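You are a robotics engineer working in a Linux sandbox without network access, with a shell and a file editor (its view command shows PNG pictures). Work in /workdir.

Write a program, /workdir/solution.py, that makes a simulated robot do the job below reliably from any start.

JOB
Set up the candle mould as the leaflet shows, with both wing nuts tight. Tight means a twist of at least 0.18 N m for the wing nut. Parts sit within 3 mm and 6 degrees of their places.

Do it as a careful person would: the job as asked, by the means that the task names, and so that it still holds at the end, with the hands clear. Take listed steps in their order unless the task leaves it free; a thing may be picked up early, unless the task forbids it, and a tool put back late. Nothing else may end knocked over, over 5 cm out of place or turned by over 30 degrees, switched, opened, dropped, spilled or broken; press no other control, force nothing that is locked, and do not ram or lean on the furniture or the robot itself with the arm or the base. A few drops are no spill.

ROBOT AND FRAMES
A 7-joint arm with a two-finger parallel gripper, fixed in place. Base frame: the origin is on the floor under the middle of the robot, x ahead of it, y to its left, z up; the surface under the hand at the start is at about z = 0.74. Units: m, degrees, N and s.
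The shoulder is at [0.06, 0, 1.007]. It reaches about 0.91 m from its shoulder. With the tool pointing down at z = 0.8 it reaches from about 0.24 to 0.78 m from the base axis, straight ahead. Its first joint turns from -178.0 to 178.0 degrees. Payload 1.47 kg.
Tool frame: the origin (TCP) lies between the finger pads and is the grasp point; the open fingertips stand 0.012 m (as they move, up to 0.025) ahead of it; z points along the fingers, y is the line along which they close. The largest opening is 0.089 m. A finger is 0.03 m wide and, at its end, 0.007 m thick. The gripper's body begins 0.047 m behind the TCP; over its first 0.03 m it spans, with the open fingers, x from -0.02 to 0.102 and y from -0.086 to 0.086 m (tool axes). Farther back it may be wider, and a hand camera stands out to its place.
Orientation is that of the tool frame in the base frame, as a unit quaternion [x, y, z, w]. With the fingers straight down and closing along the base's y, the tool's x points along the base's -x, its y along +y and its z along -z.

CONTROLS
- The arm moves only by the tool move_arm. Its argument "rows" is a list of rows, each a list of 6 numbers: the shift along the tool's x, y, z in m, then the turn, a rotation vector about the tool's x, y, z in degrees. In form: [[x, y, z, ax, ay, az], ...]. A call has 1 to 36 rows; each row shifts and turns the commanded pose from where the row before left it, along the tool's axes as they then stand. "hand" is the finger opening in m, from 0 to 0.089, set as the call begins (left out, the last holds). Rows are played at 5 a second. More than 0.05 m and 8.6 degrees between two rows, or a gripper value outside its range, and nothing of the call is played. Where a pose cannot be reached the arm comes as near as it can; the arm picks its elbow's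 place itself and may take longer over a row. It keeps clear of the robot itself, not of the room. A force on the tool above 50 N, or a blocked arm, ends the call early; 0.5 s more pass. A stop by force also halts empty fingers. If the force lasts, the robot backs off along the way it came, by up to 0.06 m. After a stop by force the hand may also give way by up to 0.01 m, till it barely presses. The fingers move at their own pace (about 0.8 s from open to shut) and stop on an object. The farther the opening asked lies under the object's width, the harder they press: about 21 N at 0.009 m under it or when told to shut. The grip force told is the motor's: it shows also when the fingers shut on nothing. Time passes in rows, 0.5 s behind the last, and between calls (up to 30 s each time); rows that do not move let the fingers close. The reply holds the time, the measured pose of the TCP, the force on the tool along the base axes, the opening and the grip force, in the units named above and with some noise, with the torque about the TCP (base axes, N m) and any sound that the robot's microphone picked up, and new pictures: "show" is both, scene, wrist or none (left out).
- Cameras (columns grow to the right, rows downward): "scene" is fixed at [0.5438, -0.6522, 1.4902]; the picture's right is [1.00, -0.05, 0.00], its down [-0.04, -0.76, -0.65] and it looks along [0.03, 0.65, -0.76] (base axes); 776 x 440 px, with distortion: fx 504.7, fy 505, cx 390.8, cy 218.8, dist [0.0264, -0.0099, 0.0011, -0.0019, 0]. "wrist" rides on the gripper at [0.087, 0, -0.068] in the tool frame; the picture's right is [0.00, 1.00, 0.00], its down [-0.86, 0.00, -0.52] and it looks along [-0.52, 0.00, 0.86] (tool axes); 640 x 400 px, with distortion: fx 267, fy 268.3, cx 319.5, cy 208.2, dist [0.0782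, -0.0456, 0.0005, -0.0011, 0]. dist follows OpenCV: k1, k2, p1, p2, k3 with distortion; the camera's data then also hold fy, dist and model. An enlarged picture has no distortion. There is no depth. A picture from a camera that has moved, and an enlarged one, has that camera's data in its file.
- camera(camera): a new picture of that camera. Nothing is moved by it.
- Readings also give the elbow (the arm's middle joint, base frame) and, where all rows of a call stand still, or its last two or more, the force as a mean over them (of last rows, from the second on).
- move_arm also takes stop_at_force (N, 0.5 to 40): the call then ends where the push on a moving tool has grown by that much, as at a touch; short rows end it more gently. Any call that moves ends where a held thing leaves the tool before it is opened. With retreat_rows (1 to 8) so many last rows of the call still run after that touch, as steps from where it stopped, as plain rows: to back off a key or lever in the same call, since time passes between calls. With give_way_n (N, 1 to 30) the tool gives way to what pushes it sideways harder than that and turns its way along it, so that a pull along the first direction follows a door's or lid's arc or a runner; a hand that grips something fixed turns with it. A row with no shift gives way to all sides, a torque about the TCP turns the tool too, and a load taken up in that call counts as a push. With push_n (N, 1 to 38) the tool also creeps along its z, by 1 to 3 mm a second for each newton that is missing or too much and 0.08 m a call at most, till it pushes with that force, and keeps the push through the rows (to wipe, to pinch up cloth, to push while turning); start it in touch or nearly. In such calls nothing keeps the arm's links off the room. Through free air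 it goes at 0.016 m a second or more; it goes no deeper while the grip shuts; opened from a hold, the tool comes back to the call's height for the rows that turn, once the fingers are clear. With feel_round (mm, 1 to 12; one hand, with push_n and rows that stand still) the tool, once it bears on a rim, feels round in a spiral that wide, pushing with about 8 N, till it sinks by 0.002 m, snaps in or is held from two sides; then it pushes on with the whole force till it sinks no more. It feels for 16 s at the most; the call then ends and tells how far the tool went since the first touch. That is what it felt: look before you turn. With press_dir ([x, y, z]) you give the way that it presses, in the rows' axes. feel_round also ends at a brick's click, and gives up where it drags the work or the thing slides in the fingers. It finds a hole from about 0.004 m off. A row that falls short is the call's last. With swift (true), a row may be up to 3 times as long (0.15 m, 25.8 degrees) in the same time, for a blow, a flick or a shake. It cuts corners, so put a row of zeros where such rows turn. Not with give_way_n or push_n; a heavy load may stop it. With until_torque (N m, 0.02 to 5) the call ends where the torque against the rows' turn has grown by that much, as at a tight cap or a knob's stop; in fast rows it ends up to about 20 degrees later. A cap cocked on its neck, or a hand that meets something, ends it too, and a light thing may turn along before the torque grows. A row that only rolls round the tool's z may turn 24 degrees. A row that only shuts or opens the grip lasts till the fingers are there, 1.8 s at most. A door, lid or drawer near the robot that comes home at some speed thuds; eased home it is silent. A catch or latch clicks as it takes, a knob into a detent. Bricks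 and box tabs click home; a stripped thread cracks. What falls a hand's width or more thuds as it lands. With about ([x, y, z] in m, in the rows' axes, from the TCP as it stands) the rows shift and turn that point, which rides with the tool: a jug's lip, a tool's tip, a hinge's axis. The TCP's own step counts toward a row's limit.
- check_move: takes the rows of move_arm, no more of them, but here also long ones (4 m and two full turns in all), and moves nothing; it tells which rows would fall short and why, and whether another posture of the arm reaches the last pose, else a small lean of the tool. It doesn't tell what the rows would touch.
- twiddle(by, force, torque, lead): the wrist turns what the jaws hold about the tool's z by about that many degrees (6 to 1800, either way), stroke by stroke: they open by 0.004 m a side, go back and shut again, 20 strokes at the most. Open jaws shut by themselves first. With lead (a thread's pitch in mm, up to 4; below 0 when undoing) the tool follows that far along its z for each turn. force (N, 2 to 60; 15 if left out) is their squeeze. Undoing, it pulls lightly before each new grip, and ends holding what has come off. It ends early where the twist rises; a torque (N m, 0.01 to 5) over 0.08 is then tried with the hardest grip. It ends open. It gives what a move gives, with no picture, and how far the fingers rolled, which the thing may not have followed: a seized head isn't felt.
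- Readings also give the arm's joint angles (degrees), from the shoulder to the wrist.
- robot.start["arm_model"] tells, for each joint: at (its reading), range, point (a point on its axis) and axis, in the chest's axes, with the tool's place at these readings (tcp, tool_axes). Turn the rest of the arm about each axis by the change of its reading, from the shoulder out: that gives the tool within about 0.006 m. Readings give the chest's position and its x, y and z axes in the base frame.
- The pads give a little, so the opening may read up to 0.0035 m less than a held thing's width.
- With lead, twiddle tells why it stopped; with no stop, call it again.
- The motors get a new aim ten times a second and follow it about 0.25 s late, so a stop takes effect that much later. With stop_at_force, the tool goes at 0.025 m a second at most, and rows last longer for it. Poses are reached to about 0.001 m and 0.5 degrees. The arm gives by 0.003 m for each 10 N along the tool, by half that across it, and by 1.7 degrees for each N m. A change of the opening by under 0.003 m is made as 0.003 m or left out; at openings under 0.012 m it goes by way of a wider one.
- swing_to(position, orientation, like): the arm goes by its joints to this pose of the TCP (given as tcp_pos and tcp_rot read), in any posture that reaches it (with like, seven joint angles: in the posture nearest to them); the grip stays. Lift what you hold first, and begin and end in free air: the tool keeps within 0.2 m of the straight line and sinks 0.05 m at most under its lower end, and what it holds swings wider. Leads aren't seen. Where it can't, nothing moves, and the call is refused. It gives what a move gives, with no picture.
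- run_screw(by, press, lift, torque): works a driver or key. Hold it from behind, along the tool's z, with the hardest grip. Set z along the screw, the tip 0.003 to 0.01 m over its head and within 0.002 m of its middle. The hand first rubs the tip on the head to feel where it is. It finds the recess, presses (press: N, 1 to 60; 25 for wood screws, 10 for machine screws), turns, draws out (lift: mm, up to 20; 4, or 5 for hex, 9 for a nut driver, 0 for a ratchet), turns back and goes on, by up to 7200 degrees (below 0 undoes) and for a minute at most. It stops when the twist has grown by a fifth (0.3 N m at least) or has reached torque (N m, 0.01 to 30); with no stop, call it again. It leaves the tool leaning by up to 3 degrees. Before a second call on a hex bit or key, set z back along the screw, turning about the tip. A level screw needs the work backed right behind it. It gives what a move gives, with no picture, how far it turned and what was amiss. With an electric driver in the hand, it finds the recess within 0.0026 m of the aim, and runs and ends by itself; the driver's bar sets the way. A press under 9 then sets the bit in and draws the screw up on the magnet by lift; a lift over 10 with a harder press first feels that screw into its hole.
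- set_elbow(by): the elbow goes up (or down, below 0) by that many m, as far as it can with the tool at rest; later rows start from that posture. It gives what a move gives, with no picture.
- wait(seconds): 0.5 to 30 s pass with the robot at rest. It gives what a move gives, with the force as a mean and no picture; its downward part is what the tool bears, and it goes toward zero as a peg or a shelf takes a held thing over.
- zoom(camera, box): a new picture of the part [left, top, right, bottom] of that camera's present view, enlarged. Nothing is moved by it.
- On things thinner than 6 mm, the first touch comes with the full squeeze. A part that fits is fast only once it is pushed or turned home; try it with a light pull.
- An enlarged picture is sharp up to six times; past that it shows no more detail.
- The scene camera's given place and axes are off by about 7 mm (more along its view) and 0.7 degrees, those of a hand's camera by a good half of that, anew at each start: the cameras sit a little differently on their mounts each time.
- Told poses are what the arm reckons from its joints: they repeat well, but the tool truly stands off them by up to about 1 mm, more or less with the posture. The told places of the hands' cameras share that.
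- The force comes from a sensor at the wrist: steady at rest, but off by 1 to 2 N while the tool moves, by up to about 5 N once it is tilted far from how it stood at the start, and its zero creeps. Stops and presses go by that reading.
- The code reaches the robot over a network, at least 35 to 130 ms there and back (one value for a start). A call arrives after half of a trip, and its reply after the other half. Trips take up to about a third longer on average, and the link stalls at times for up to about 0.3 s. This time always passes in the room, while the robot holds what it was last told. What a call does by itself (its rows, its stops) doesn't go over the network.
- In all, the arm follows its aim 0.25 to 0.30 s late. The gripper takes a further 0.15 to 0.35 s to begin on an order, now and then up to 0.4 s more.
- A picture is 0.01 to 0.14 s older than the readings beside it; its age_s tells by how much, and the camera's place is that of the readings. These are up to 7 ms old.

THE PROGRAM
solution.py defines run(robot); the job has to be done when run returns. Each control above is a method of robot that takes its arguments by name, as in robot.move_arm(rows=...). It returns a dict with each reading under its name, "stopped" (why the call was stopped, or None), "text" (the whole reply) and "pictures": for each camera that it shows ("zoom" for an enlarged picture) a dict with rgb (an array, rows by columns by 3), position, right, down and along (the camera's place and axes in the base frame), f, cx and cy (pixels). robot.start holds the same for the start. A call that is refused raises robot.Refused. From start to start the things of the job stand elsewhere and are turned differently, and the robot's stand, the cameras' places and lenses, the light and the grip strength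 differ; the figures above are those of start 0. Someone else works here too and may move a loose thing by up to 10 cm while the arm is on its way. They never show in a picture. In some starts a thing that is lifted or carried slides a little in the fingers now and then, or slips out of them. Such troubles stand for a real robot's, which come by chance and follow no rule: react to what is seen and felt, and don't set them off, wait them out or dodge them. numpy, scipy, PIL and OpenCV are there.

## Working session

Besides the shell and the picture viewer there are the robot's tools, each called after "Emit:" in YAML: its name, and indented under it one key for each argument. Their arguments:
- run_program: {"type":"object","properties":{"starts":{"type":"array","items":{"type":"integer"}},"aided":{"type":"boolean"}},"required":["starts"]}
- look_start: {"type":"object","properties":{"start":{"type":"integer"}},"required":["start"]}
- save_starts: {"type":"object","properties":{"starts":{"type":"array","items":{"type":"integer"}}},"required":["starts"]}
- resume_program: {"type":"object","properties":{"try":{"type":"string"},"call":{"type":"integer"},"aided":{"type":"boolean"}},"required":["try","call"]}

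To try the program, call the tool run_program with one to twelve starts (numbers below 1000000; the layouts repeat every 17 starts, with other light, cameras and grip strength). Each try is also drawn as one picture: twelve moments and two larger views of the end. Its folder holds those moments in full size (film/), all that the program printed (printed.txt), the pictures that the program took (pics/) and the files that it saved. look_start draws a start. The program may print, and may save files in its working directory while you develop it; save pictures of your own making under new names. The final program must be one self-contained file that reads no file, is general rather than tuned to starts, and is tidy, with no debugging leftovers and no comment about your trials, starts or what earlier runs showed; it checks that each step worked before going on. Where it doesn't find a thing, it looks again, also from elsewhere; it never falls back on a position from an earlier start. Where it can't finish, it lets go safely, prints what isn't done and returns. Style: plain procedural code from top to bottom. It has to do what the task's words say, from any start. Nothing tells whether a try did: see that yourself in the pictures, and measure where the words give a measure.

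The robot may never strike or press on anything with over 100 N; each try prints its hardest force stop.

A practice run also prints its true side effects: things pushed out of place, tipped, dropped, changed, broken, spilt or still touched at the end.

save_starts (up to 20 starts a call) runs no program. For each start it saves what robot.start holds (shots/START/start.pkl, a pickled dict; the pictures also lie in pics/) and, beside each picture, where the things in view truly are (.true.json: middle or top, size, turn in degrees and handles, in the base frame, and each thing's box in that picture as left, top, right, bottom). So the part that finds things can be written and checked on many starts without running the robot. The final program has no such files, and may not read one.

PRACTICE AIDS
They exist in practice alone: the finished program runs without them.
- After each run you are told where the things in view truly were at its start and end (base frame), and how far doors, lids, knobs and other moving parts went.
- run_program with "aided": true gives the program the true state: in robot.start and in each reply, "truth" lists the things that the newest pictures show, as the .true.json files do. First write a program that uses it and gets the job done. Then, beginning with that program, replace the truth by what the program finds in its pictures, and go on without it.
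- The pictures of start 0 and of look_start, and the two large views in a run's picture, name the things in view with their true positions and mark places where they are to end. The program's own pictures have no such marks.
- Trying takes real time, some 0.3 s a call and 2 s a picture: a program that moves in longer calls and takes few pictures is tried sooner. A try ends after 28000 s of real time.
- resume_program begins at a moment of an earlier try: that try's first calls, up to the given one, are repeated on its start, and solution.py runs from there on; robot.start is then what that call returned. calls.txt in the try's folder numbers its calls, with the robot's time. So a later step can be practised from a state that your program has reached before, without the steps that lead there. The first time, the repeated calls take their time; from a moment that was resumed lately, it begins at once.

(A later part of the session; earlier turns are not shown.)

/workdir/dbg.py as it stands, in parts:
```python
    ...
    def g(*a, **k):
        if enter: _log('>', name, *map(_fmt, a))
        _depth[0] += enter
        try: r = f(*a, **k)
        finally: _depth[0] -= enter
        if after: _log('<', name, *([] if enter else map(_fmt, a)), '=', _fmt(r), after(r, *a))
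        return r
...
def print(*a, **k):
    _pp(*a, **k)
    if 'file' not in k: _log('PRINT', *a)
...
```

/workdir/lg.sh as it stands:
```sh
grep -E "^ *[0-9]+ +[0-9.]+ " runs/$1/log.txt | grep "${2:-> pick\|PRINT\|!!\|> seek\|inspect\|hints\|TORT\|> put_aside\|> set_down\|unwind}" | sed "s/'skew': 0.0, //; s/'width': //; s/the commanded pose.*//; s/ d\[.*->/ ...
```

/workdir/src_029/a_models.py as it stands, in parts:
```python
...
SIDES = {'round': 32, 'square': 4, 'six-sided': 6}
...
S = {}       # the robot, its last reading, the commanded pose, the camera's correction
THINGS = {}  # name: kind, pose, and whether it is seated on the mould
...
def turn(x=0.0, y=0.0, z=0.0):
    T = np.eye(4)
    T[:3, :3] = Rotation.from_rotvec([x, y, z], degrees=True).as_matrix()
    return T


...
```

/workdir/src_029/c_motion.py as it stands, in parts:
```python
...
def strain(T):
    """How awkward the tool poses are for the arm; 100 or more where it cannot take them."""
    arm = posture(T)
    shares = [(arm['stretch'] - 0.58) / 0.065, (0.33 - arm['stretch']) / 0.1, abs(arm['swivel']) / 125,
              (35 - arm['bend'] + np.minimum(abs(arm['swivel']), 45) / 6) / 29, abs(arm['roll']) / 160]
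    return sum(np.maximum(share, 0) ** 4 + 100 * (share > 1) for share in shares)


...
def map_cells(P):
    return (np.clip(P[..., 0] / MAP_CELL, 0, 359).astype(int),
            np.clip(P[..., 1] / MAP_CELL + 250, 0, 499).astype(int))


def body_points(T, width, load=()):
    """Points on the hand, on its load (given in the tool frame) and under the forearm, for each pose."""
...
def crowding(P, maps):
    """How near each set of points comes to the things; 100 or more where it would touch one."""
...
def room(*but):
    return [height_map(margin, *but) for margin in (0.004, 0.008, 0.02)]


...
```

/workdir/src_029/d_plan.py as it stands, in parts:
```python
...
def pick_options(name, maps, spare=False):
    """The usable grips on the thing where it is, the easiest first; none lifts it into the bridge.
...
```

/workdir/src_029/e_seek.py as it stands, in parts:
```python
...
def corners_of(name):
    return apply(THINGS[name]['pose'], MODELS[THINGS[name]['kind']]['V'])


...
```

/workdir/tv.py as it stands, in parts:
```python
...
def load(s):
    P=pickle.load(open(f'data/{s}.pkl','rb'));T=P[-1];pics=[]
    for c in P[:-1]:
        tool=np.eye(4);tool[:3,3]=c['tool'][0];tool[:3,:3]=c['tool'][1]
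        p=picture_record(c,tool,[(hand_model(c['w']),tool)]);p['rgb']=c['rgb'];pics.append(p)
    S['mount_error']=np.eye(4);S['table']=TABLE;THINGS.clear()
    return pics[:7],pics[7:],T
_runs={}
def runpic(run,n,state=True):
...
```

```bash
cd /workdir && cat src/b_vision.py; cat dbg.py
```

```text
# ---------------------------------------------------------------- fitting models to pictures

def picture_record(view, tool, riders):
    """A picture made ready for edge work; riders are the meshes and poses of the hand and its load."""
    told = np.eye(4)
    told[:3] = np.array([view['right'], view['down'], view['along'], view['position']]).T
    image = cv2.GaussianBlur(np.log(view['rgb'].astype(np.float32) + 25), (0, 0), 0.9)
    grain = np.median(norm(image[:, 2:] - image[:, :-2], axis=2)) / 2
    return dict(image=image, floor=max(0.005, 2 * grain), tool=tool, mount=inv(tool) @ told,
                riders=riders, f=view['f'], centre=np.array([view['cx'], view['cy']]))


def camera_pose(pic):
    return pic['tool'] @ S['mount_error'] @ pic['mount']


def project(pic, P):
    Q = apply(inv(camera_pose(pic)), P)
    return Q[..., :2] / np.maximum(Q[..., 2:], 0.01) * pic['f'] + pic['centre']


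def hidden(m, eye, P):
    """Which of the points P the mesh hides from the eye, all in the mesh's frame."""
    height = ((eye - m['V'][m['F'][:, 0]]) * m['N']).sum(1)
    corners, rays = m['V'][m['F'][height > 0]] - eye, P - eye
    behind = rays @ m['N'][height > 0].T + height[height > 0] < -1.5e-4
    for i in range(4):
        behind &= rays @ np.cross(corners[:, i], corners[:, (i + 1) % 4]).T <= 1e-14
    return behind.any(1)


def outline(m, eye, gap):
    """Points on the edges of a mesh that the eye sees, gap radians apart, and the edges' directions."""
    V, E = m['V'], m['E']
    front = ((eye - V[m['F'][:, 0]]) * m['N']).sum(1) > 0
    a, b = front[E[:, 2]], front[E[:, 3]]
    E = E[(a != b) | (a & b & m['sharp'])]
    start, step = V[E[:, 0]], V[E[:, 1]] - V[E[:, 0]]
    ends = np.cumsum(norm(unit(start - eye) - unit(start + step - eye), axis=1))
    at = np.arange(gap / 2, ends[-1], gap)
    i = np.searchsorted(ends, at)
    P = start[i] + step[i] * (1 - (ends[i] - at) / np.diff(ends, prepend=0)[i])[:, None]
    seen = ~hidden(m, eye, P)
    return P[seen], unit(step[i][seen])


def visible_edges(pic, model, pose, covers):
    """The thing's edge points that the picture shows: places, pixels and normals in the picture."""
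    eye = camera_pose(pic)[:3, 3]
    P, D = outline(model, apply(inv(pose), eye), 4 / pic['f'])
    P, D = apply(pose, P), D @ pose[:3, :3].T
    u = project(pic, P)
    seen = ((u > 5) & (u < np.array(pic['image'].shape[1::-1]) - 6)).all(1)
    for m, T in pic['riders'] + covers:
        to_middle, rays = apply(T, m['middle']) - eye, unit(P - eye)
        near = seen & (norm(np.cross(rays, to_middle), axis=1) < m['radius'])
        if near.any():
            seen[near] = ~hidden(m, apply(inv(T), eye), apply(inv(T), P[near]))
    return P[seen], u[seen], unit(project(pic, P + 1e-4 * D) - u)[seen, ::-1] * [1, -1]


def nearest_edges(pic, u, normals, reach):
    """Looks along each normal for the picture's edge: its offset in pixels and a weight."""
    k = np.arange(-reach - 2, reach + 3)
    profile = 0
    for aside in (-2, 0, 2):
        xy = (u + aside * normals[:, ::-1] * [1, -1])[:, None] + k[:, None] * normals[:, None]
        profile = profile + cv2.remap(pic['image'], xy.astype(np.float32), None, cv2.INTER_LINEAR,
                                      borderMode=cv2.BORDER_REPLICATE) / 3
    slope = norm(profile[:, 2:] - profile[:, :-2], axis=2) / 2
    mid, k = slope[:, 1:-1], k[2:-2]
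    weight = (mid >= slope[:, :-2]) * (mid > slope[:, 2:]) * mid ** 2 / (mid ** 2 + (2 * pic['floor']) ** 2)
    i, j = np.arange(len(u)), np.argmax(weight * mid ** 0.25 * np.exp(-1.4 * (k / reach) ** 2), axis=1)
    left, top, right = slope[i, j], slope[i, j + 1], slope[i, j + 2]
    between = np.clip(0.5 * (left - right) / np.minimum(left - 2 * top + right, -1e-9), -0.5, 0.5)
    return k[j] + between, weight[i, j]


def twist(step, frame):
    """The motion that shifts by step[:3] mm and turns by step[3:] degrees in the frame."""
    return frame @ shift(*step[:3] / 1000) @ turn(*step[3:]) @ inv(frame)


def covering(*but):
    return [(MODELS[t['kind']], t['pose']) for name, t in THINGS.items()
            if name not in but and t['pose'] is not None]


def fit(pics, kind, pose, play, span, covers, frame=None, mount_play=None):
    """Moves the pose, by about play (mm and degrees, in the frame or about the thing's middle), till the model's
    edges lie on the pictures' edges, which may be span metres away. With mount_play the camera's mount is fitted too.
    Returns the pose and the share of its visible edges that the pictures bear out."""
    sigma, moved = np.array([*play, *(mount_play or [1e-4] * 6)], float), np.zeros(12)
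    for part in (1, 1, 0.6, 0.4, 0.25, 0.15, 0.1, 0.05):
        J, offsets, weights, scales = [], [], [], []
        axes = shift(*apply(pose, MODELS[kind]['middle'])) if frame is None else frame
        for pic in pics:
            P, u, normals = visible_edges(pic, MODELS[kind], pose, covers)
            if len(P) < 5:
                continue
            camera = camera_pose(pic)
            Q = apply(inv(camera), P)
            reach = int(np.clip(span * part * pic['f'] / np.median(Q[:, 2]), 2, 40))
            offset, weight = nearest_edges(pic, u, normals, reach)
            g = np.column_stack([normals, -(normals * Q[:, :2]).sum(1) / Q[:, 2]]) * pic['f'] / Q[:, 2:]
            g = g @ camera[:3, :3].T
            A, B = axes[:3, :3], pic['tool'][:3, :3]
            J.append(np.hstack([g @ A / 1000, np.radians(np.cross(P - axes[:3, 3], g) @ A),
                                -g @ B / 1000, -np.radians(np.cross(P - camera[:3, 3], g) @ B)]))
            offsets.append(offset)
            weights.append(weight)
            scales.append(np.full(len(P), max(0.7, reach / 4)))
        if not J:
            return pose, 0.0
        J, offsets, weights, scales = map(np.concatenate, (J, offsets, weights, scales))
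        step = np.zeros(12)
        for width in (3, 2, 1.5, 1, 1):
            w = 0.1 * weights / scales ** 2 / (1 + ((offsets - J @ step) / scales / width) ** 2)
            step = np.linalg.solve(J.T @ (J * w[:, None]) + np.diag(sigma ** -2),
                                   J.T @ (w * offsets) - moved / sigma ** 2)
        moved += step
        pose = twist(step[:6], axes) @ pose
        if mount_play:
            S['mount_error'] = twist(step[6:], shift(*LENS)) @ S['mount_error']
    return pose, support(pics, kind, pose, covers)[0]


def support(pics, kind, pose, covers):
    """The share of the thing's visible edge points at which the pictures have a like edge, and their number."""
    agree = []
    for pic in pics:
        P, u, normals = visible_edges(pic, MODELS[kind], pose, covers)
        if len(P) >= 5:
            slack = max(1.0, 0.0005 * pic['f'] / norm(P.mean(0) - camera_pose(pic)[:3, 3]))
            offset, weight = nearest_edges(pic, u, normals, int(slack) + 1)
            at = (u + offset[:, None] * normals)[None].astype(np.float32)
            c, s = cv2.remap(edge_field(pic), at, None, cv2.INTER_LINEAR)[0].T
            along = (c * (normals[:, 0] ** 2 - normals[:, 1] ** 2) + s * 2 * normals.prod(1)) / (np.hypot(c, s) + 1e-9)
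            agree.append(weight * (abs(offset) < slack + 0.3) * np.clip(2 * along - 0.7, 0, 1))
    agree = np.concatenate(agree or [[]])
    return agree.sum() / (len(agree) + 10), len(agree)


# ---------------------------------------------------------------- searching for things

def edge_field(pic):
    """The picture's colour gradient with its angle doubled, so that opposite gradients agree."""
    if 'field' not in pic:
        gx, gy = (cv2.Sobel(pic['image'], cv2.CV_32F, *d) / 8 for d in ((1, 0), (0, 1)))
        pic['field'] = np.dstack([(gx * gx - gy * gy).sum(2), 2 * (gx * gy).sum(2)])
    return pic['field']


def unexplained(pic, covers):
    """The picture without the edges of the known things."""
    known = np.zeros(pic['image'].shape[:2], np.uint8)
    for m, T in covers:
        P, u, _ = visible_edges(pic, m, T, covers)
        for distance, pixel in zip(norm(P - camera_pose(pic)[:3, 3], axis=1), u.round().astype(int).tolist()):
            cv2.circle(known, pixel, int(2.8 + 0.0007 * pic['f'] / distance), 1, -1)
    return dict(pic, field=edge_field(pic) * (1 - known[..., None]))


def edge_rays(pic, covers, level):
    """The mask of what the known things leave to be seen of a level, and the rays to the edges in it."""
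    field = edge_field(pic)
    size = np.sqrt(norm(field, axis=2))
    free = np.zeros(size.shape, np.uint8)
    free[3:-3, 3:-3] = 1
    for m, T in pic['riders'] + covers:
        for P in (apply(T, piece) for piece in m['pieces']):
            if P[:, 2].max() > level + 0.003:
                hull = cv2.convexHull(np.clip(project(pic, P), -1e4, 1e4).astype(np.int32))
                cv2.fillConvexPoly(free, hull, 0)
                cv2.polylines(free, [hull], True, 0, 4)
    y, x = np.nonzero(free * (size > pic['floor']))
    angle = np.arctan2(field[y, x, 1], field[y, x, 0]) / 2
    dx, dy = np.round(np.cos(angle)).astype(int), np.round(np.sin(angle)).astype(int)
    ridge = (size[y, x] >= size[y + dy, x + dx]) & (size[y, x] > size[y - dy, x - dx])
    x, y, angle = x[ridge], y[ridge], angle[ridge]
    camera = camera_pose(pic)
    rays = [np.column_stack([(np.column_stack(u) - pic['centre']) / pic['f'], np.ones(len(x))]) @ camera[:3, :3].T
            for u in ((x, y), (x - np.sin(angle), y + np.cos(angle)))]
    weight = size[y, x] ** 2 / (size[y, x] ** 2 + (2.5 * pic['floor']) ** 2)
    ok = rays[0][:, 2] < -0.3
    return dict(pic=pic, free=free, eye=camera[:3, 3], weight=weight[ok], rays=[r[ok] / r[ok, 2:] for r in rays])


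def from_above(pic, image, corner, shape, cell, z):
    """An image of the picture's size, laid onto a grid at the level z."""
    lens = np.array([[pic['f'], 0, pic['centre'][0]], [0, pic['f'], pic['centre'][1]], [0, 0, 1]])
    grid = np.array([[0, cell, corner[0]], [cell, 0, corner[1]], [0, 0, z], [0, 0, 1]])
    return cv2.warpPerspective(image, lens @ inv(camera_pose(pic))[:3] @ grid, shape[::-1],
                               flags=cv2.WARP_INVERSE_MAP | cv2.INTER_LINEAR)


def edge_layer(views, corner, shape, cell, z):
    """The views' edges laid onto the level z: per cell, the mean of their doubled directions."""
    total, seen = np.zeros((*shape, 2), np.float32), np.zeros(shape, np.float32)
    for view in views:
        a, b = (view['eye'][:2] + r[:, :2] * (z - view['eye'][2]) for r in view['rays'])
        i, d = np.round((a - corner) / cell).astype(int), (b - a) @ [1, 1j]
        ok = ((i >= 0) & (i < shape)).all(1)
        vote = (view['weight'] * d * d / abs(d) / cell)[ok]
        layer = np.dstack([np.bincount(i[ok] @ [shape[1], 1], v, shape[0] * shape[1]).reshape(shape)
                           for v in (vote.real, vote.imag)]).astype(np.float32)
        layer = cv2.GaussianBlur(layer, (0, 0), 1.0) * 3.5
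        free = from_above(view['pic'], view['free'], corner, shape, cell, z)
        total += layer * (free / np.maximum(1, norm(layer, axis=2)))[..., None]
        seen += free
    return np.moveaxis(total / (seen + 0.7)[..., None], 2, 0).copy()


def top_views(m, rests, cell):
    """The model's edges as seen from above, for each rest and yaw: the pose, edge points and directions in twelfths."""
    for rest in rests:
        P, D = outline(m, apply(inv(rest), np.array([0.0007, 0.0011, 10])), max(0.002, m['radius'] / 14) / 10)
        P, D = apply(rest, P), D @ rest[:3, :3].T
        P, heading = P[P[:, 2] < 0.1], np.degrees(np.arctan2(D[:, 1], D[:, 0]))[P[:, 2] < 0.1]
        period = m['period'] if abs(rest[2, 2]) > 0.999 else 360
        step = min(15, np.degrees(2 * cell / norm(P[:, :2], axis=1).max()))
        for yaw in np.linspace(0, period, int(np.ceil(period / step)), endpoint=False):
            yield turn(z=yaw) @ rest, apply(turn(z=yaw), P), np.round((heading + yaw) / 15).astype(int) % 12


def likely_poses(pics, kind, rests, low, high, cell, covers, count):
    """Slides the model's top views through the box from low to high; returns a spread of the best poses."""
    m, step = MODELS[kind], np.array([cell, cell, 2 * cell])
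    templates = [(pose, np.round(P / step).astype(int), D) for pose, P, D in top_views(m, rests, cell)]
    cells = np.vstack([t[1] for t in templates])
    first, size = cells.min(0), np.maximum(1, np.ceil((np.array(high) - low) / step)).astype(int)
    corner, shape = low + first * step, tuple(int(n) for n in size + np.ptp(cells, axis=0))
    views, doubled = [edge_rays(pic, covers, low[2]) for pic in pics], np.radians(30 * np.arange(12))
    match = np.zeros((12, shape[2], *shape[:2]), np.int16)
    for k in np.unique(np.unique(cells[:, 2] - first[2])[:, None] + np.arange(size[2])):
        layer = edge_layer(views, corner[:2], shape[:2], cell, corner[2] + k * step[2])
        match[:, k] = 64 * np.tensordot(np.float32([np.cos(doubled), np.sin(doubled)]).T, layer, 1)
    poses, scores, apart = [], [], max(2, int(0.01 / cell))
    for pose, cells, directions in templates:
        score = np.zeros(size[[2, 0, 1]], np.int16)
        for (i, j, k), d in zip((cells - first).tolist(), directions.tolist()):
            score += match[d, k:k + size[2], i:i + size[0], j:j + size[1]]
        for _ in range(3):
            k, i, j = np.unravel_index(np.argmax(score), score.shape)
            poses.append(placed(pose, pose[:3, 3] + low + step * (i, j, k)))
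            scores.append(max(1, score[k, i, j]) / len(cells))
            score[:, max(0, i - apart):i + apart + 1, max(0, j - apart):j + apart + 1] = 0
    marks = apply(np.array(poses), np.vstack([m['middle'], m['V'].min(0), m['V'].max(0)]))
    found, scores = [], np.array(scores)
    for _ in range(count):
        best = np.argmax(scores)
        found.append(poses[best])
        distance = norm(marks - marks[best], axis=2)
        scores *= np.where(distance[:, 0] < 0.012, 0.8, 1) * (distance.max(1) > 3 * cell)
    return found


def blobs(pics, low, high, covers, count):
    """Places on the table where edges of all directions crowd together, as on a small unknown thing."""
    cell = 0.002
    shape = tuple(int(n) for n in (np.array(high) - low)[:2] / cell)
    total, seen = np.zeros(shape, np.float32), np.zeros(shape, np.float32)
    for pic in pics:
        free, image = (from_above(pic, a, low, shape, cell, S['table'] + 0.008)
                       for a in (edge_rays(pic, covers, S['table'])['free'], pic['image']))
        gx, gy = (cv2.Sobel(image, cv2.CV_32F, *d) / 8 for d in ((1, 0), (0, 1)))
        z = ((gx + 1j * gy) ** 2).sum(2)
        z *= cv2.erode(free, np.ones((3, 3))) / (abs(z) + 0.03 ** 2)
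        size, c, s, share = (cv2.GaussianBlur(a.astype(np.float32), (0, 0), 4) for a in (abs(z), z.real, z.imag, free))
        total += size - np.hypot(c, s)
        seen += share
    score = total / (seen + 0.7)
    score -= 1.5 * cv2.GaussianBlur(score, (0, 0), 20)
    places = []
    for _ in range(count):
        i, j = np.unravel_index(np.argmax(score), shape)
        places.append(np.array([low[0] + i * cell, low[1] + j * cell, S['table']]))
        score[max(0, i - 14):i + 15, max(0, j - 14):j + 15] = -1
    return places


# ================= debugging wrapper (not part of the final program)
import pickle as _pk, time as _tm, traceback as _tb, os as _os
np.set_printoptions(suppress=True, precision=2, linewidth=200)
_TR = [None]; _L = open('log.txt', 'w'); _N = [0, 0]; _PICS = []; _depth = [0]
def _log(*a):
    print(f"{_N[1]:4d} {S.get('reply', {}).get('time', 0):6.1f}", '  ' * _depth[0], *a, file=_L, flush=True)
def _fmt(a):
    if isinstance(a, np.ndarray) and a.shape == (4, 4): return f"T{(a[:3,3]*1e3).round(1)} tilt{tilt(a):.1f} yaw{np.degrees(np.arctan2(a[1,0],a[0,0])):.1f}"
    if isinstance(a, np.ndarray): return str((a * 1e3).round(1)) if a.size < 5 else 'arr'
    if isinstance(a, dict):
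        return ('pic%d' % a['n']) if 'image' in a else str({k: (round(float(v), 3)) for k, v in a.items() if k in ('cost', 'total', 'width')}) + a.get('use', '') + ('>seat' if 'seat' in a else '')
    if isinstance(a, (list, tuple)): return '[' + ' '.join(_fmt(b) for b in a[:4]) + ']'
    if isinstance(a, (float, np.floating)): return f'{a:.4f}'
    return str(a)
def _wrap(name, after=None, enter=True):
    f = globals()[name]
    def g(*a, **k):
        if enter: _log('>', name, *map(_fmt, a))
        _depth[0] += enter
        try: r = f(*a, **k)
        finally: _depth[0] -= enter
        if after: _log('<', name, *([] if enter else map(_fmt, a)), '=', _fmt(r), after(r, *a))
        return r
    globals()[name] = g
def _state(*a):
    r = S['reply']
    return f"z{S['tool'][2,3]*1e3:.1f} err{((S['tool']-S['aim'])[:3,3]*1e3).round(1)} F{r['ft_force']} w{S['width']} g{r['grip_force']} J{[int(v) for v in r['joint angles']]}"
_pr = picture_record
def picture_record(view, tool, riders):
    p = _pr(view, tool, riders); p['n'] = _N[0]; _N[0] += 1; p['draw'] = view['rgb'][:, :, ::-1].copy()
    _os.makedirs('v', exist_ok=True); cv2.imwrite(f"v/{p['n']:03d}.jpg", p['draw'])
    _PICS.append(dict(n=p['n'], view={k: (cv2.imencode('.png', v)[1] if k == 'rgb' else v) for k, v in view.items()}, tool=tool, width=S['width'], held=S['held'] and dict(S['held']), things={k: dict(t) for k, t in THINGS.items()}, mount=S['mount_error'], table=S['table'], truth=_TR[0], call=_N[1]))
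    return p
def _draw(pic, kind, pose, col, covers=[]):
    for u in visible_edges(pic, MODELS[kind], pose, covers)[1]: pic['draw'][int(round(u[1])), int(round(u[0]))] = col
    cv2.imwrite(f"v/{pic['n']:03d}.jpg", pic['draw'], [cv2.IMWRITE_JPEG_QUALITY, 92])
_fit = fit; _last = [None]
def fit(pics, kind, pose, *a, **k):
    r = _fit(pics, kind, pose, *a, **k); _last[0] = (pics, kind, pose, *r); return r
def _showfit(*a):
    pics, kind, p0, p1, share = _last[0]
    _draw(pics[-1], kind, p1, (0, 255, 255) if share > SEEN else (0, 0, 255), [])
    return f"pic{pics[-1]['n']} share {share:.2f} d{((p1-p0)[:3,3]*1e3).round(1)} r{rotvec(p1@inv(p0)).round(1)} {_fmt(p1)}"
def _truth(name):
    key = name.split()[-1]
    return ' TRUE ' + ' '.join(f"{(np.array(t['centre'])*1e3).round(0)}" for t in (_TR[0] or []) if key in t['name'] and 'centre' in t)
_rf = refresh
def refresh(name, pics, play, span):
    r = _rf(name, pics, play, span); _log('refresh', name, _showfit()); return r
_wrap('measure_load', lambda r, pic: _showfit() + (f" held {(S['held']['pose'][:3,3]*1e3).round(1)} vs plan {((S['held']['pose']-inv(S['held']['grip']['pose']))[:3,3]*1e3).round(1)} {rotvec(S['held']['pose']@S['held']['grip']['pose']).round(1)}"), False)
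_wrap('inspect', lambda r, name, p: _showfit() + (' -> ' + _fmt(THINGS[name]['pose']) if r else '') + _truth(name), False); _wrap('see_nut', _showfit)
for _n in ('sink', 'set_hand', 'travel'): _wrap(_n, _state, False)
for _n in ('pick', 'run_down', 'tighten'): _wrap(_n, lambda *a: '')
_wrap('look_over', lambda r, name: _fmt(list(seat_error(name))) if THINGS[name]['pose'] is not None else '', False)
_wrap('centre_on_stud', _showfit, False)
_wrap('find_base', lambda *a: f"{_fmt(THINGS['base']['pose'])} mount {((apply(S['mount_error'],LENS)-LENS)*1e3).round(1)} {rotvec(S['mount_error'])}")
_pp = print
def print(*a, **k):
    _pp(*a, **k)
    if 'file' not in k: _log('PRINT', *a)
_wrap('hints', lambda *a: '', False)
for _n in ('insert', 'set_down', 'seek', 'press', 'put_aside', 'recover', 'unwind'): _wrap(_n)
_run = run
def run(robot):
    class R:
        start = robot.start; Refused = robot.Refused
        def __getattr__(self, n):
            def call(**k):
                _N[1] += 1; r = getattr(robot, n)(**k)
                if r.get('truth'): _TR[0] = r['truth']
                extra = [l for l in r['text'].split('\n') if 'sound' in l or 'out of reach' in l or 'heard' in l or 'left the' in l]
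                if n == 'set_elbow': _log('elbow', k, r['joint angles'], r['elbow'])
                if extra or (r.get('stopped') and 'stop_at_force' not in k): _log('!!', r.get('stopped'), extra)
                if k.get('until_torque') or (n == 'move_arm' and len(k['rows']) == 3 and abs(k['rows'][1][5]) < 1e-3 and abs(k['rows'][0][5]) > 0.3 and abs(k['rows'][0][2]) < 1e-4 and 'hand' not in k and abs(k['rows'][0][5]) < 5.5): _log('tq', r['torque'], r['ft_force'], r['gripper_width'], r['joint angles'][6])
                return r
            return call
    t = _tm.process_time()
    try: _run(R())
    except Exception: _tb.print_exc(); _log(_tb.format_exc())
    print('calls', _N[1], 'pics', _N[0], 'cpu', int(_tm.process_time() - t), 'time', S['reply']['time'], [n for n, t in THINGS.items() if t['onto'] and not t['done']], [THINGS[n]['tight'] for n in NUTS])
    _pk.dump(_PICS, open('pics.pkl', 'wb'))
```

```bash
cd /workdir && sh lg.sh 029_start155 | tail -25; echo; ls runs/029_start155; cat t7.py
```

```text
1019 1651.6  > set_down T[ 432.1 -270.4  740.1] tilt0.0 yaw144.0
1025 1661.0  > pick bridge {0.02, 'cost': 0.0, 'total': 0.001}final
1031 1669.9  > set_down T[ 432.1 -270.4  740.1] tilt0.0 yaw144.0
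1037 1679.9  > pick bridge {0.02, 'cost': 0.0, 'total': 0.001}final
1043 1688.7  > set_down T[ 432.1 -270.4  740.1] tilt0.0 yaw144.0
1049 1698.5  > pick bridge {0.02, 'cost': 0.0, 'total': 0.001}final
1055 1707.0  > set_down T[ 432.1 -270.4  740.1] tilt0.0 yaw144.0
1061 1716.3  > pick bridge {0.02, 'cost': 0.0, 'total': 0.001}final
1067 1724.9  > set_down T[ 432.1 -270.4  740.1] tilt0.0 yaw144.0
1073 1734.2  > pick bridge {0.02, 'cost': 0.0, 'total': 0.001}final
1079 1742.9  > set_down T[ 432.1 -270.4  740.1] tilt0.0 yaw144.0
1085 1752.2  > pick bridge {0.02, 'cost': 0.0, 'total': 0.001}final
1091 1760.9  > set_down T[ 432.1 -270.4  740.1] tilt0.0 yaw144.0
1097 1770.1  > pick bridge {0.02, 'cost': 0.0, 'total': 0.001}final
1103 1778.9  > set_down T[ 432.1 -270.4  740.1] tilt0.0 yaw144.0
1109 1788.2  > pick bridge {0.02, 'cost': 0.0, 'total': 0.001}final
1115 1797.0  > set_down T[ 432.1 -270.4  740.1] tilt0.0 yaw144.0
1121 1806.1  > pick bridge {0.02, 'cost': 0.0, 'total': 0.001}final
1127 1814.9  > set_down T[ 432.1 -270.4  740.1] tilt0.0 yaw144.0
1133 1824.2  > pick bridge {0.02, 'cost': 0.0, 'total': 0.001}final
1139 1832.9  > set_down T[ 432.1 -270.4  740.1] tilt0.0 yaw144.0
1145 1842.1  > pick bridge {0.02, 'cost': 0.0, 'total': 0.001}final
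1151 1850.6  > set_down T[ 432.1 -270.4  740.1] tilt0.0 yaw144.0
1159 1865.4  PRINT not in place: bridge, first nut, second nut - not tight: first nut, second nut
1159 1865.4  PRINT calls 1159 pics 226 cpu 249 time 1865.4 ['bridge', 'first nut', 'second nut'] [0, 0]

calls.txt
film
film.png
log.txt
pics
pics.pkl
printed.txt
solution.py
v
# dry run of planning and routes on a fake robot
exec(open('tv.py').read())
from PIL import Image, ImageDraw
class Fake:
    Refused=ZeroDivisionError
    def __init__(s): s.T=HOME.copy();s.w=0.08;s.rows=0;s.trace=[]
    def rep(s): return dict(tcp_pos=s.T[:3,3].tolist(),tcp_rot=Rotation.from_matrix(s.T[:3,:3]).as_quat(),gripper_width=s.w,stopped=None,elbow=posture(s.T)['elbow'],torque=[0,0,0],**{'joint angles':[0]*7})
    def move_arm(s,rows,hand=None,**k):
        assert 1<=len(rows)<=36
        if hand is not None: s.w=hand if not(s.grab and hand<s.grab) else s.grab
        for r in rows:
            assert norm(r[:3])<=0.05 and (norm(r[3:])<=8.6 or norm(r[:5])<1e-3),r
            s.T=s.T@shift(*r[:3])@turn(*r[3:]);s.rows+=1
            s.trace.append((s.T,S['held'] and S['held']['name']))
        return s.rep()
def setup(s):
    TH=pickle.load(open(f'data/{s}.things','rb'));T=pickle.load(open(f'data/{s}.pkl','rb'))[-1]
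    list_things();S.update(table=TABLE,held=None)
    for k,t in TH.items():
        if k in THINGS: t['pose'][2,3]=TABLE;put(k,t['pose'])
    for i,sh in enumerate(SIDES): put(f'{sh} pin',THINGS['block']['pose']@shift(0.05*(i-1),0,0.004));THINGS[f'{sh} pin']['on']='block'
    for k,t in zip(NUTS,[t for t in T if 'nut' in t['name']]): put(k,shift(*t['centre'][:2],TABLE)@turn(z=t['yaw'])@MODELS['nut']['rests'][0])
sight=lambda n:True;snap=lambda *a:None;measure_load=lambda p:True;refresh=lambda *a:True;centre_on_stud=lambda *a:None
def sink(d,f,st=0,o=0):
    if f==6: follow(line(S['aim'],shift(z=-d)@S['aim']))
    elif S['held']: follow(line(S['aim'],shift(z=-d+(0.003 if f==4 else 0.032))@S['aim']))
    return False
_pick=pick
def pick(n,p):
    R.grab=p['width'];R.w=max(R.w,0)
    if p['total']>5.5 or 'seat' not in p: out.append(f"{n[:2]}{n[-2:]} {p['cost']:.1f}/{p['total']:.1f}"+('' if 'seat' in p else ' MOVE'))
    return _pick(n,p)
if __name__=='__main__':
  ims=[]
  for s in map(int,sys.argv[1:]):
    setup(s);t0=time.time();out=[];R=Fake();R.grab=0;S['robot']=R;keep(R.rep());S['aim']=S['tool']
    im=Image.fromarray(np.uint8(255-np.clip((height_map(0)-0.735)*1500+60,0,255)*(height_map(0)>0))).convert('RGB').resize((1000,720),0);d=ImageDraw.Draw(im)
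    for _ in range(30):
        if not what_is_left()[0]: break
        try: next_move()
        except (RuntimeError,LookupError) as e: out.append(str(e));break
    st=[strain(T) for T,_ in R.trace];bad={n for (T,n),x in zip(R.trace,st) if x>=100 and posture(T)['stretch']<0.644}
    for (a,n),(b,m) in zip(R.trace,R.trace[1:]):
        if n and m: d.line([(T[1,3]*500+500,T[0,3]*500) for T in (a,b)],fill=(255,0,0) if a[2,3]>0.86 else (0,0,255) if a[2,3]>0.81 else (0,160,0))
    ims.append(np.array(im)[130:500,150:850])
    print(s%17,round(time.time()-t0),R.rows,'strained:',bad,' | '.join(out),flush=True)
  while len(ims)%3: ims.append(ims[0]*0)
  Image.fromarray(np.vstack([np.hstack(ims[i:i+3]) for i in range(0,len(ims),3)])).save(f'routes{sys.argv[1]}.png')
```

```bash
cd /workdir && cat > q1.py <<'E'
exec(open('tv.py').read())
for run in ('029_start155','029_start156','029_start158','029_start160','029_start154','029_start159'):
    P=pickle.load(open(f'runs/{run}/pics.pkl','rb'));_runs[run]=P
    n=max(c['n'] for c in P if not c['held'] and not c['things']['bridge']['done'] and c['things']['bridge']['pose'] is not None)
    runpic(run,n);maps=room('bridge');o=[g for g in pick_options('bridge',maps) if g['use']=='final']
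    th=THINGS['bridge']
    seats=np.array([th['at']@turn(z=y) for y in (0,180)])
    tools=th['short']@THINGS['base']['pose']@seats@o[0]['pose']
    print(run,n,len(o),strain(tools),[crowding(body_points(tools,o[0][s]),maps) for s in ('width','open')])
    for s in ('width','open'):
        B=body_points(tools,o[0][s]);h=maps[0][map_cells(B)]
        print('   ',s,((B[...,2]-h).min(1)*1e3).round(2),'pin tops',[round(corners_of(f'{x} pin')[:,2].max()*1e3,1) for x in SIDES],[round(corners_of(f'{x} tube')[:,2].max()*1e3,1) for x in SIDES], 'table',round(S['table']*1e3,1))
    del _runs[run]
E
python3 q1.py
```

```text
029_start155 224 1 [0.079 0.125] [array([136.93, 136.93]), array([4.677, 4.677])]
    width [-17.25 -17.25] pin tops [np.float64(874.5), np.float64(875.3), np.float64(874.5)] [np.float64(850.7), np.float64(850.6), np.float64(850.8)] table 740.0
    open [3.62 3.62] pin tops [np.float64(874.5), np.float64(875.3), np.float64(874.5)] [np.float64(850.7), np.float64(850.6), np.float64(850.8)] table 740.0
029_start156 226 1 [0.08  0.124] [array([136.784, 136.784]), array([4.613, 4.613])]
    width [-16.28 -16.28] pin tops [np.float64(875.1), np.float64(875.1), np.float64(875.0)] [np.float64(851.1), np.float64(851.3), np.float64(851.1)] table 740.5
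    open [3.72 3.72] pin tops [np.float64(875.1), np.float64(875.1), np.float64(875.0)] [np.float64(851.1), np.float64(851.3), np.float64(851.1)] table 740.5
029_start158 235 1 [0.126 0.079] [array([136.856, 136.856]), array([4.648, 4.648])]
    width [-16.39 -16.39] pin tops [np.float64(874.5), np.float64(874.3), np.float64(874.2)] [np.float64(850.7), np.float64(850.8), np.float64(850.7)] table 739.9
    open [3.38 3.38] pin tops [np.float64(874.5), np.float64(874.3), np.float64(874.2)] [np.float64(850.7), np.float64(850.8), np.float64(850.7)] table 739.9
029_start160 226 1 [0.224 0.037] [array([137.007, 137.007]), array([4.704, 4.704])]
    width [-14.35 -14.35] pin tops [np.float64(874.3), np.float64(874.5), np.float64(874.5)] [np.float64(851.2), np.float64(850.7), np.float64(850.8)] table 740.2
    open [4.09 4.09] pin tops [np.float64(874.3), np.float64(874.5), np.float64(874.5)] [np.float64(851.2), np.float64(850.7), np.float64(850.8)] table 740.2
029_start154 112 2 [0.1 0.1] [array([5.162, 5.162]), array([4.672, 4.672])]
    width [3.15 3.15] pin tops [np.float64(875.4), np.float64(874.9), np.float64(875.9)] [np.float64(851.3), np.float64(850.4), np.float64(850.8)] table 739.6
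    open [3.86 3.86] pin tops [np.float64(875.4), np.float64(874.9), np.float64(875.9)] [np.float64(851.3), np.float64(850.4), np.float64(850.8)] table 739.6
029_start159 236 2 [0.221 0.037] [array([5.229, 5.229]), array([4.686, 4.686])]
    width [3.12 3.12] pin tops [np.float64(875.7), np.float64(875.1), np.float64(876.0)] [np.float64(850.9), np.float64(850.8), np.float64(850.8)] table 739.9
    open [3.82 3.82] pin tops [np.float64(875.7), np.float64(875.1), np.float64(876.0)] [np.float64(850.9), np.float64(850.8), np.float64(850.8)] table 739.9
```

```bash
cd /workdir && sh lg.sh 029_start157 | cut -c1-150 | head -70
```

```text
  25   41.4  > seek first nut [pic1 pic2 pic3 pic4]
  25   41.4    < hints [pic1 pic2 pic3 pic4] first nut arr = [[ 666.  -236.   739.1] [752.   68.  739.1] [ 672.  -206.   739.1]] 
  29   64.0    < inspect first nut [ 666.  -236.   739.1] = True pic14 share 0.81 -> T[ 678.7 -233.3  747.8] tilt89.7 yaw-115.4 TRUE 
  29   64.0  > seek second nut [pic1 pic2 pic3 pic4]
  29   64.0    < hints [pic1 pic2 pic3 pic4] second nut arr = [[752.   68.  739.1] [320.  696.  739.1] [564.  196.  739.1]] 
  33   75.3    < inspect second nut [752.   68.  739.1] = True pic16 share 0.84 -> T[751.5  60.8 749.8] tilt90.0 yaw-175.8 TRUE 
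  33   75.3  > pick square seal {0.046, 'cost': 0.001, 'total': 4.43}final>seat
  55  125.9  > pick round seal {0.046, 'cost': 0.001, 'total': 5.035}final>seat
  78  168.5  > pick six-sided seal {0.046, 'cost': 2.241, 'total': 3.338}move
  85  183.0  > set_down T[ 501.7 -255.   739.1] tilt0.0 yaw-30.0
  91  192.8  > pick six-sided seal {0.046, 'cost': 1.082, 'total': 5.493}final>seat
  99  205.6    !! stopped in row 14: the held thing left the tool; 
  99  209.1  PRINT trying again: the six-sided seal slipped out of the fingers
  99  209.1    > seek six-sided seal
 107  228.0      < hints [pic32 pic33 pic34 pic35] six-sided seal arr = [[570.4 -87.4 758.7] [604.  -17.  746.5] [ 557.  -102.   739.1] [ 595.  -100. 
 111  251.8      < inspect six-sided seal [570.4 -87.4 758.7] = True pic37 share 0.80 -> T[570.8 -84.2 755.4] tilt38.0 yaw34.2 TRUE 
 111  251.8  > pick six-sided seal {0.046, 'cost': 5.161, 'total': 5.344}move
 118  270.9  > set_down T[ 458.4 -230.   739.1] tilt0.0 yaw150.0
 120  272.9    !! None ['out of reach, approached as far as the arm can: row 1']
 126  286.2  > pick six-sided seal {0.046, 'cost': 1.082, 'total': 5.493}final>seat
 134  299.0    !! stopped in row 17: the held thing left the tool; 
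 134  302.9  PRINT trying again: the six-sided seal slipped out of the fingers
 134  302.9    > seek six-sided seal
 142  322.8      < hints [pic41 pic42 pic43 pic44] six-sided seal arr = [[560.6 -69.6 760.4] [564.6 -83.5 745.8] [549.2 -60.  739.1] [645.2 -84.  739.
 147  349.9      < inspect six-sided seal [560.6 -69.6 760.4] = True pic46 share 0.77 -> T[564.4 -70.  757.4] tilt40.8 yaw-71.9 TRUE 
 147  349.9  > pick six-sided seal {0.053, 'cost': 5.85, 'total': 6.177}move
 149  356.0    !! None ['out of reach, approached as far as the arm can: row 1']
 155  370.3  > set_down T[ 458.4 -230.   739.1] tilt0.0 yaw-60.0
 161  381.7  > unwind
 163  387.7  > pick six-sided seal {0.046, 'cost': 1.082, 'total': 5.493}final>seat
 185  425.6  > pick round pin {0.005, 'cost': 0.012, 'total': 0.028}final>seat
 203  459.9  > pick square pin {0.005, 'cost': 0.017, 'total': 0.017}final>seat
 221  492.0  > pick six-sided pin {0.005, 'cost': 0.0, 'total': 0.044}final>seat
 229  503.3    !! stopped in row 22: the held thing left the tool; 
 229  508.4  PRINT trying again: the six-sided pin slipped out of the fingers
 229  508.4    > seek six-sided pin
 237  527.8      < hints [pic69 pic70 pic71 pic72] six-sided pin arr = [[571.4 -18.5 771.9] [649.8  -4.9 744.9] [539.5 -17.6 739.1] [735.5  74.4 739.1
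 241  539.6      < inspect six-sided pin [571.4 -18.5 771.9] = True pic74 share 0.83 -> T[528.5 -17.5 740.7] tilt54.7 yaw84.8 TRUE 
 245  548.5  > pick six-sided pin {0.005, 'cost': 4.925, 'total': 9.475}final>seat
 262  577.4  > pick round tube {0.046, 'cost': 0.0, 'total': 1.084}final>seat
 279  614.8  > pick square tube {0.046, 'cost': 0.001, 'total': 1.109}final>seat
 295  650.1  > pick six-sided tube {0.046, 'cost': 0.084, 'total': 1.293}final>seat
 304  668.6    > seek base
 315  696.5      < hints [pic94 pic95 pic96 pic97] base arr = [[604.8  50.1 810.1] [587.1 142.2 739.1] [603.1 -21.8 739.1] [591.1 -51.8 739.1]] 
 322  713.5      < inspect base [604.8  50.1 810.1] = True pic100 share 0.61 -> T[604.7  50.7 739.7] tilt0.1 yaw-89.9 TRUE 
 326  722.6  PRINT trying again: the six-sided tube could not be lined up
 327  722.6    !! stopped in row 16: the held thing left the tool; 
 327  729.1  PRINT trying again: the six-sided tube slipped out of the fingers
 327  729.1    > seek six-sided tube
 329  730.5      !! None ['out of reach, approached as far as the arm can: row 1']
 330  731.4      !! None ['out of reach, approached as far as the arm can: row 5 (row 5: joint 7 at its end (1 is at the shoulder); short by 0.0 m and
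 330  733.9      > unwind
 332  740.4  PRINT trying again: the arm was stopped on its way: out of reach, approached as far as the arm can
 332  740.4    > seek six-sided tube
 340  758.3      < hints [pic103 pic104 pic105 pic106] six-sided tube arr = [[598.3 115.3 807.7] [527.4 -13.8 739.1] [535.4 -75.8 739.1] [533.4 116.2 
 344  773.6      < inspect six-sided tube [598.3 115.3 807.7] = False pic108 share 0.29 d[-1.4 -1.7  1.1] r[-2.3  3.5 -0.2] T[613.   95.1 779.9] tilt8
 348  785.0      < inspect six-sided tube [527.4 -13.8 739.1] = False pic110 share 0.18 d[3.2 1.9 5.7] r[ 2.2 -6.5  0.4] T[551.2   9.1 774.4] tilt72.3
 353  798.4      < inspect six-sided tube [535.4 -75.8 739.1] = False pic112 share 0.18 d[ 0.4  3.2 -3.9] r[0.  0.7 0.8] T[553.7 -59.9 743.7] tilt0.7 
 357  811.9      < inspect six-sided tube [533.4 116.2 739.1] = False pic114 share 0.24 d[ 0.8 -6.2  5.5] r[-2.5 14.7  5. ] T[476.5 120.7 775.6] tilt9
 371  836.5      < hints [pic115 pic116 pic117 pic118] six-sided tube arr = [[370.1  16.5 762.1] [536.  -74.  739.1] [406.   26.  739.1] [320.  696.  
 375  846.1      < inspect six-sided tube [370.1  16.5 762.1] = True pic123 share 0.75 -> T[395.7  47.2 762.6] tilt89.8 yaw-40.1 TRUE 
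 379  853.3  PRINT trying again: the six-sided pin is not where it was put
 379  853.3    > seek six-sided pin
 387  871.2      < hints [pic126 pic127 pic128 pic129] six-sided pin arr = [[509.4 -12.6 761.5] [554.7 105.7 745.8] [527.3 -13.7 739.1] [535.3 -75.7 7
 392  884.3      < inspect six-sided pin [509.4 -12.6 761.5] = True pic131 share 0.74 -> T[558.  -14.7 782. ] tilt112.0 yaw-96.9 TRUE 
 392  884.3  > pick six-sided pin {0.005, 'cost': 0.482, 'total': 0.832}move
 399  899.6  > set_down T[ 432.  -275.7  750.6] tilt95.2 yaw148.6
 405  911.0  > unwind
 407  917.0  > pick six-sided pin {0.005, 'cost': 1.763, 'total': 4.815}final>seat
 416  936.1    > seek base
```

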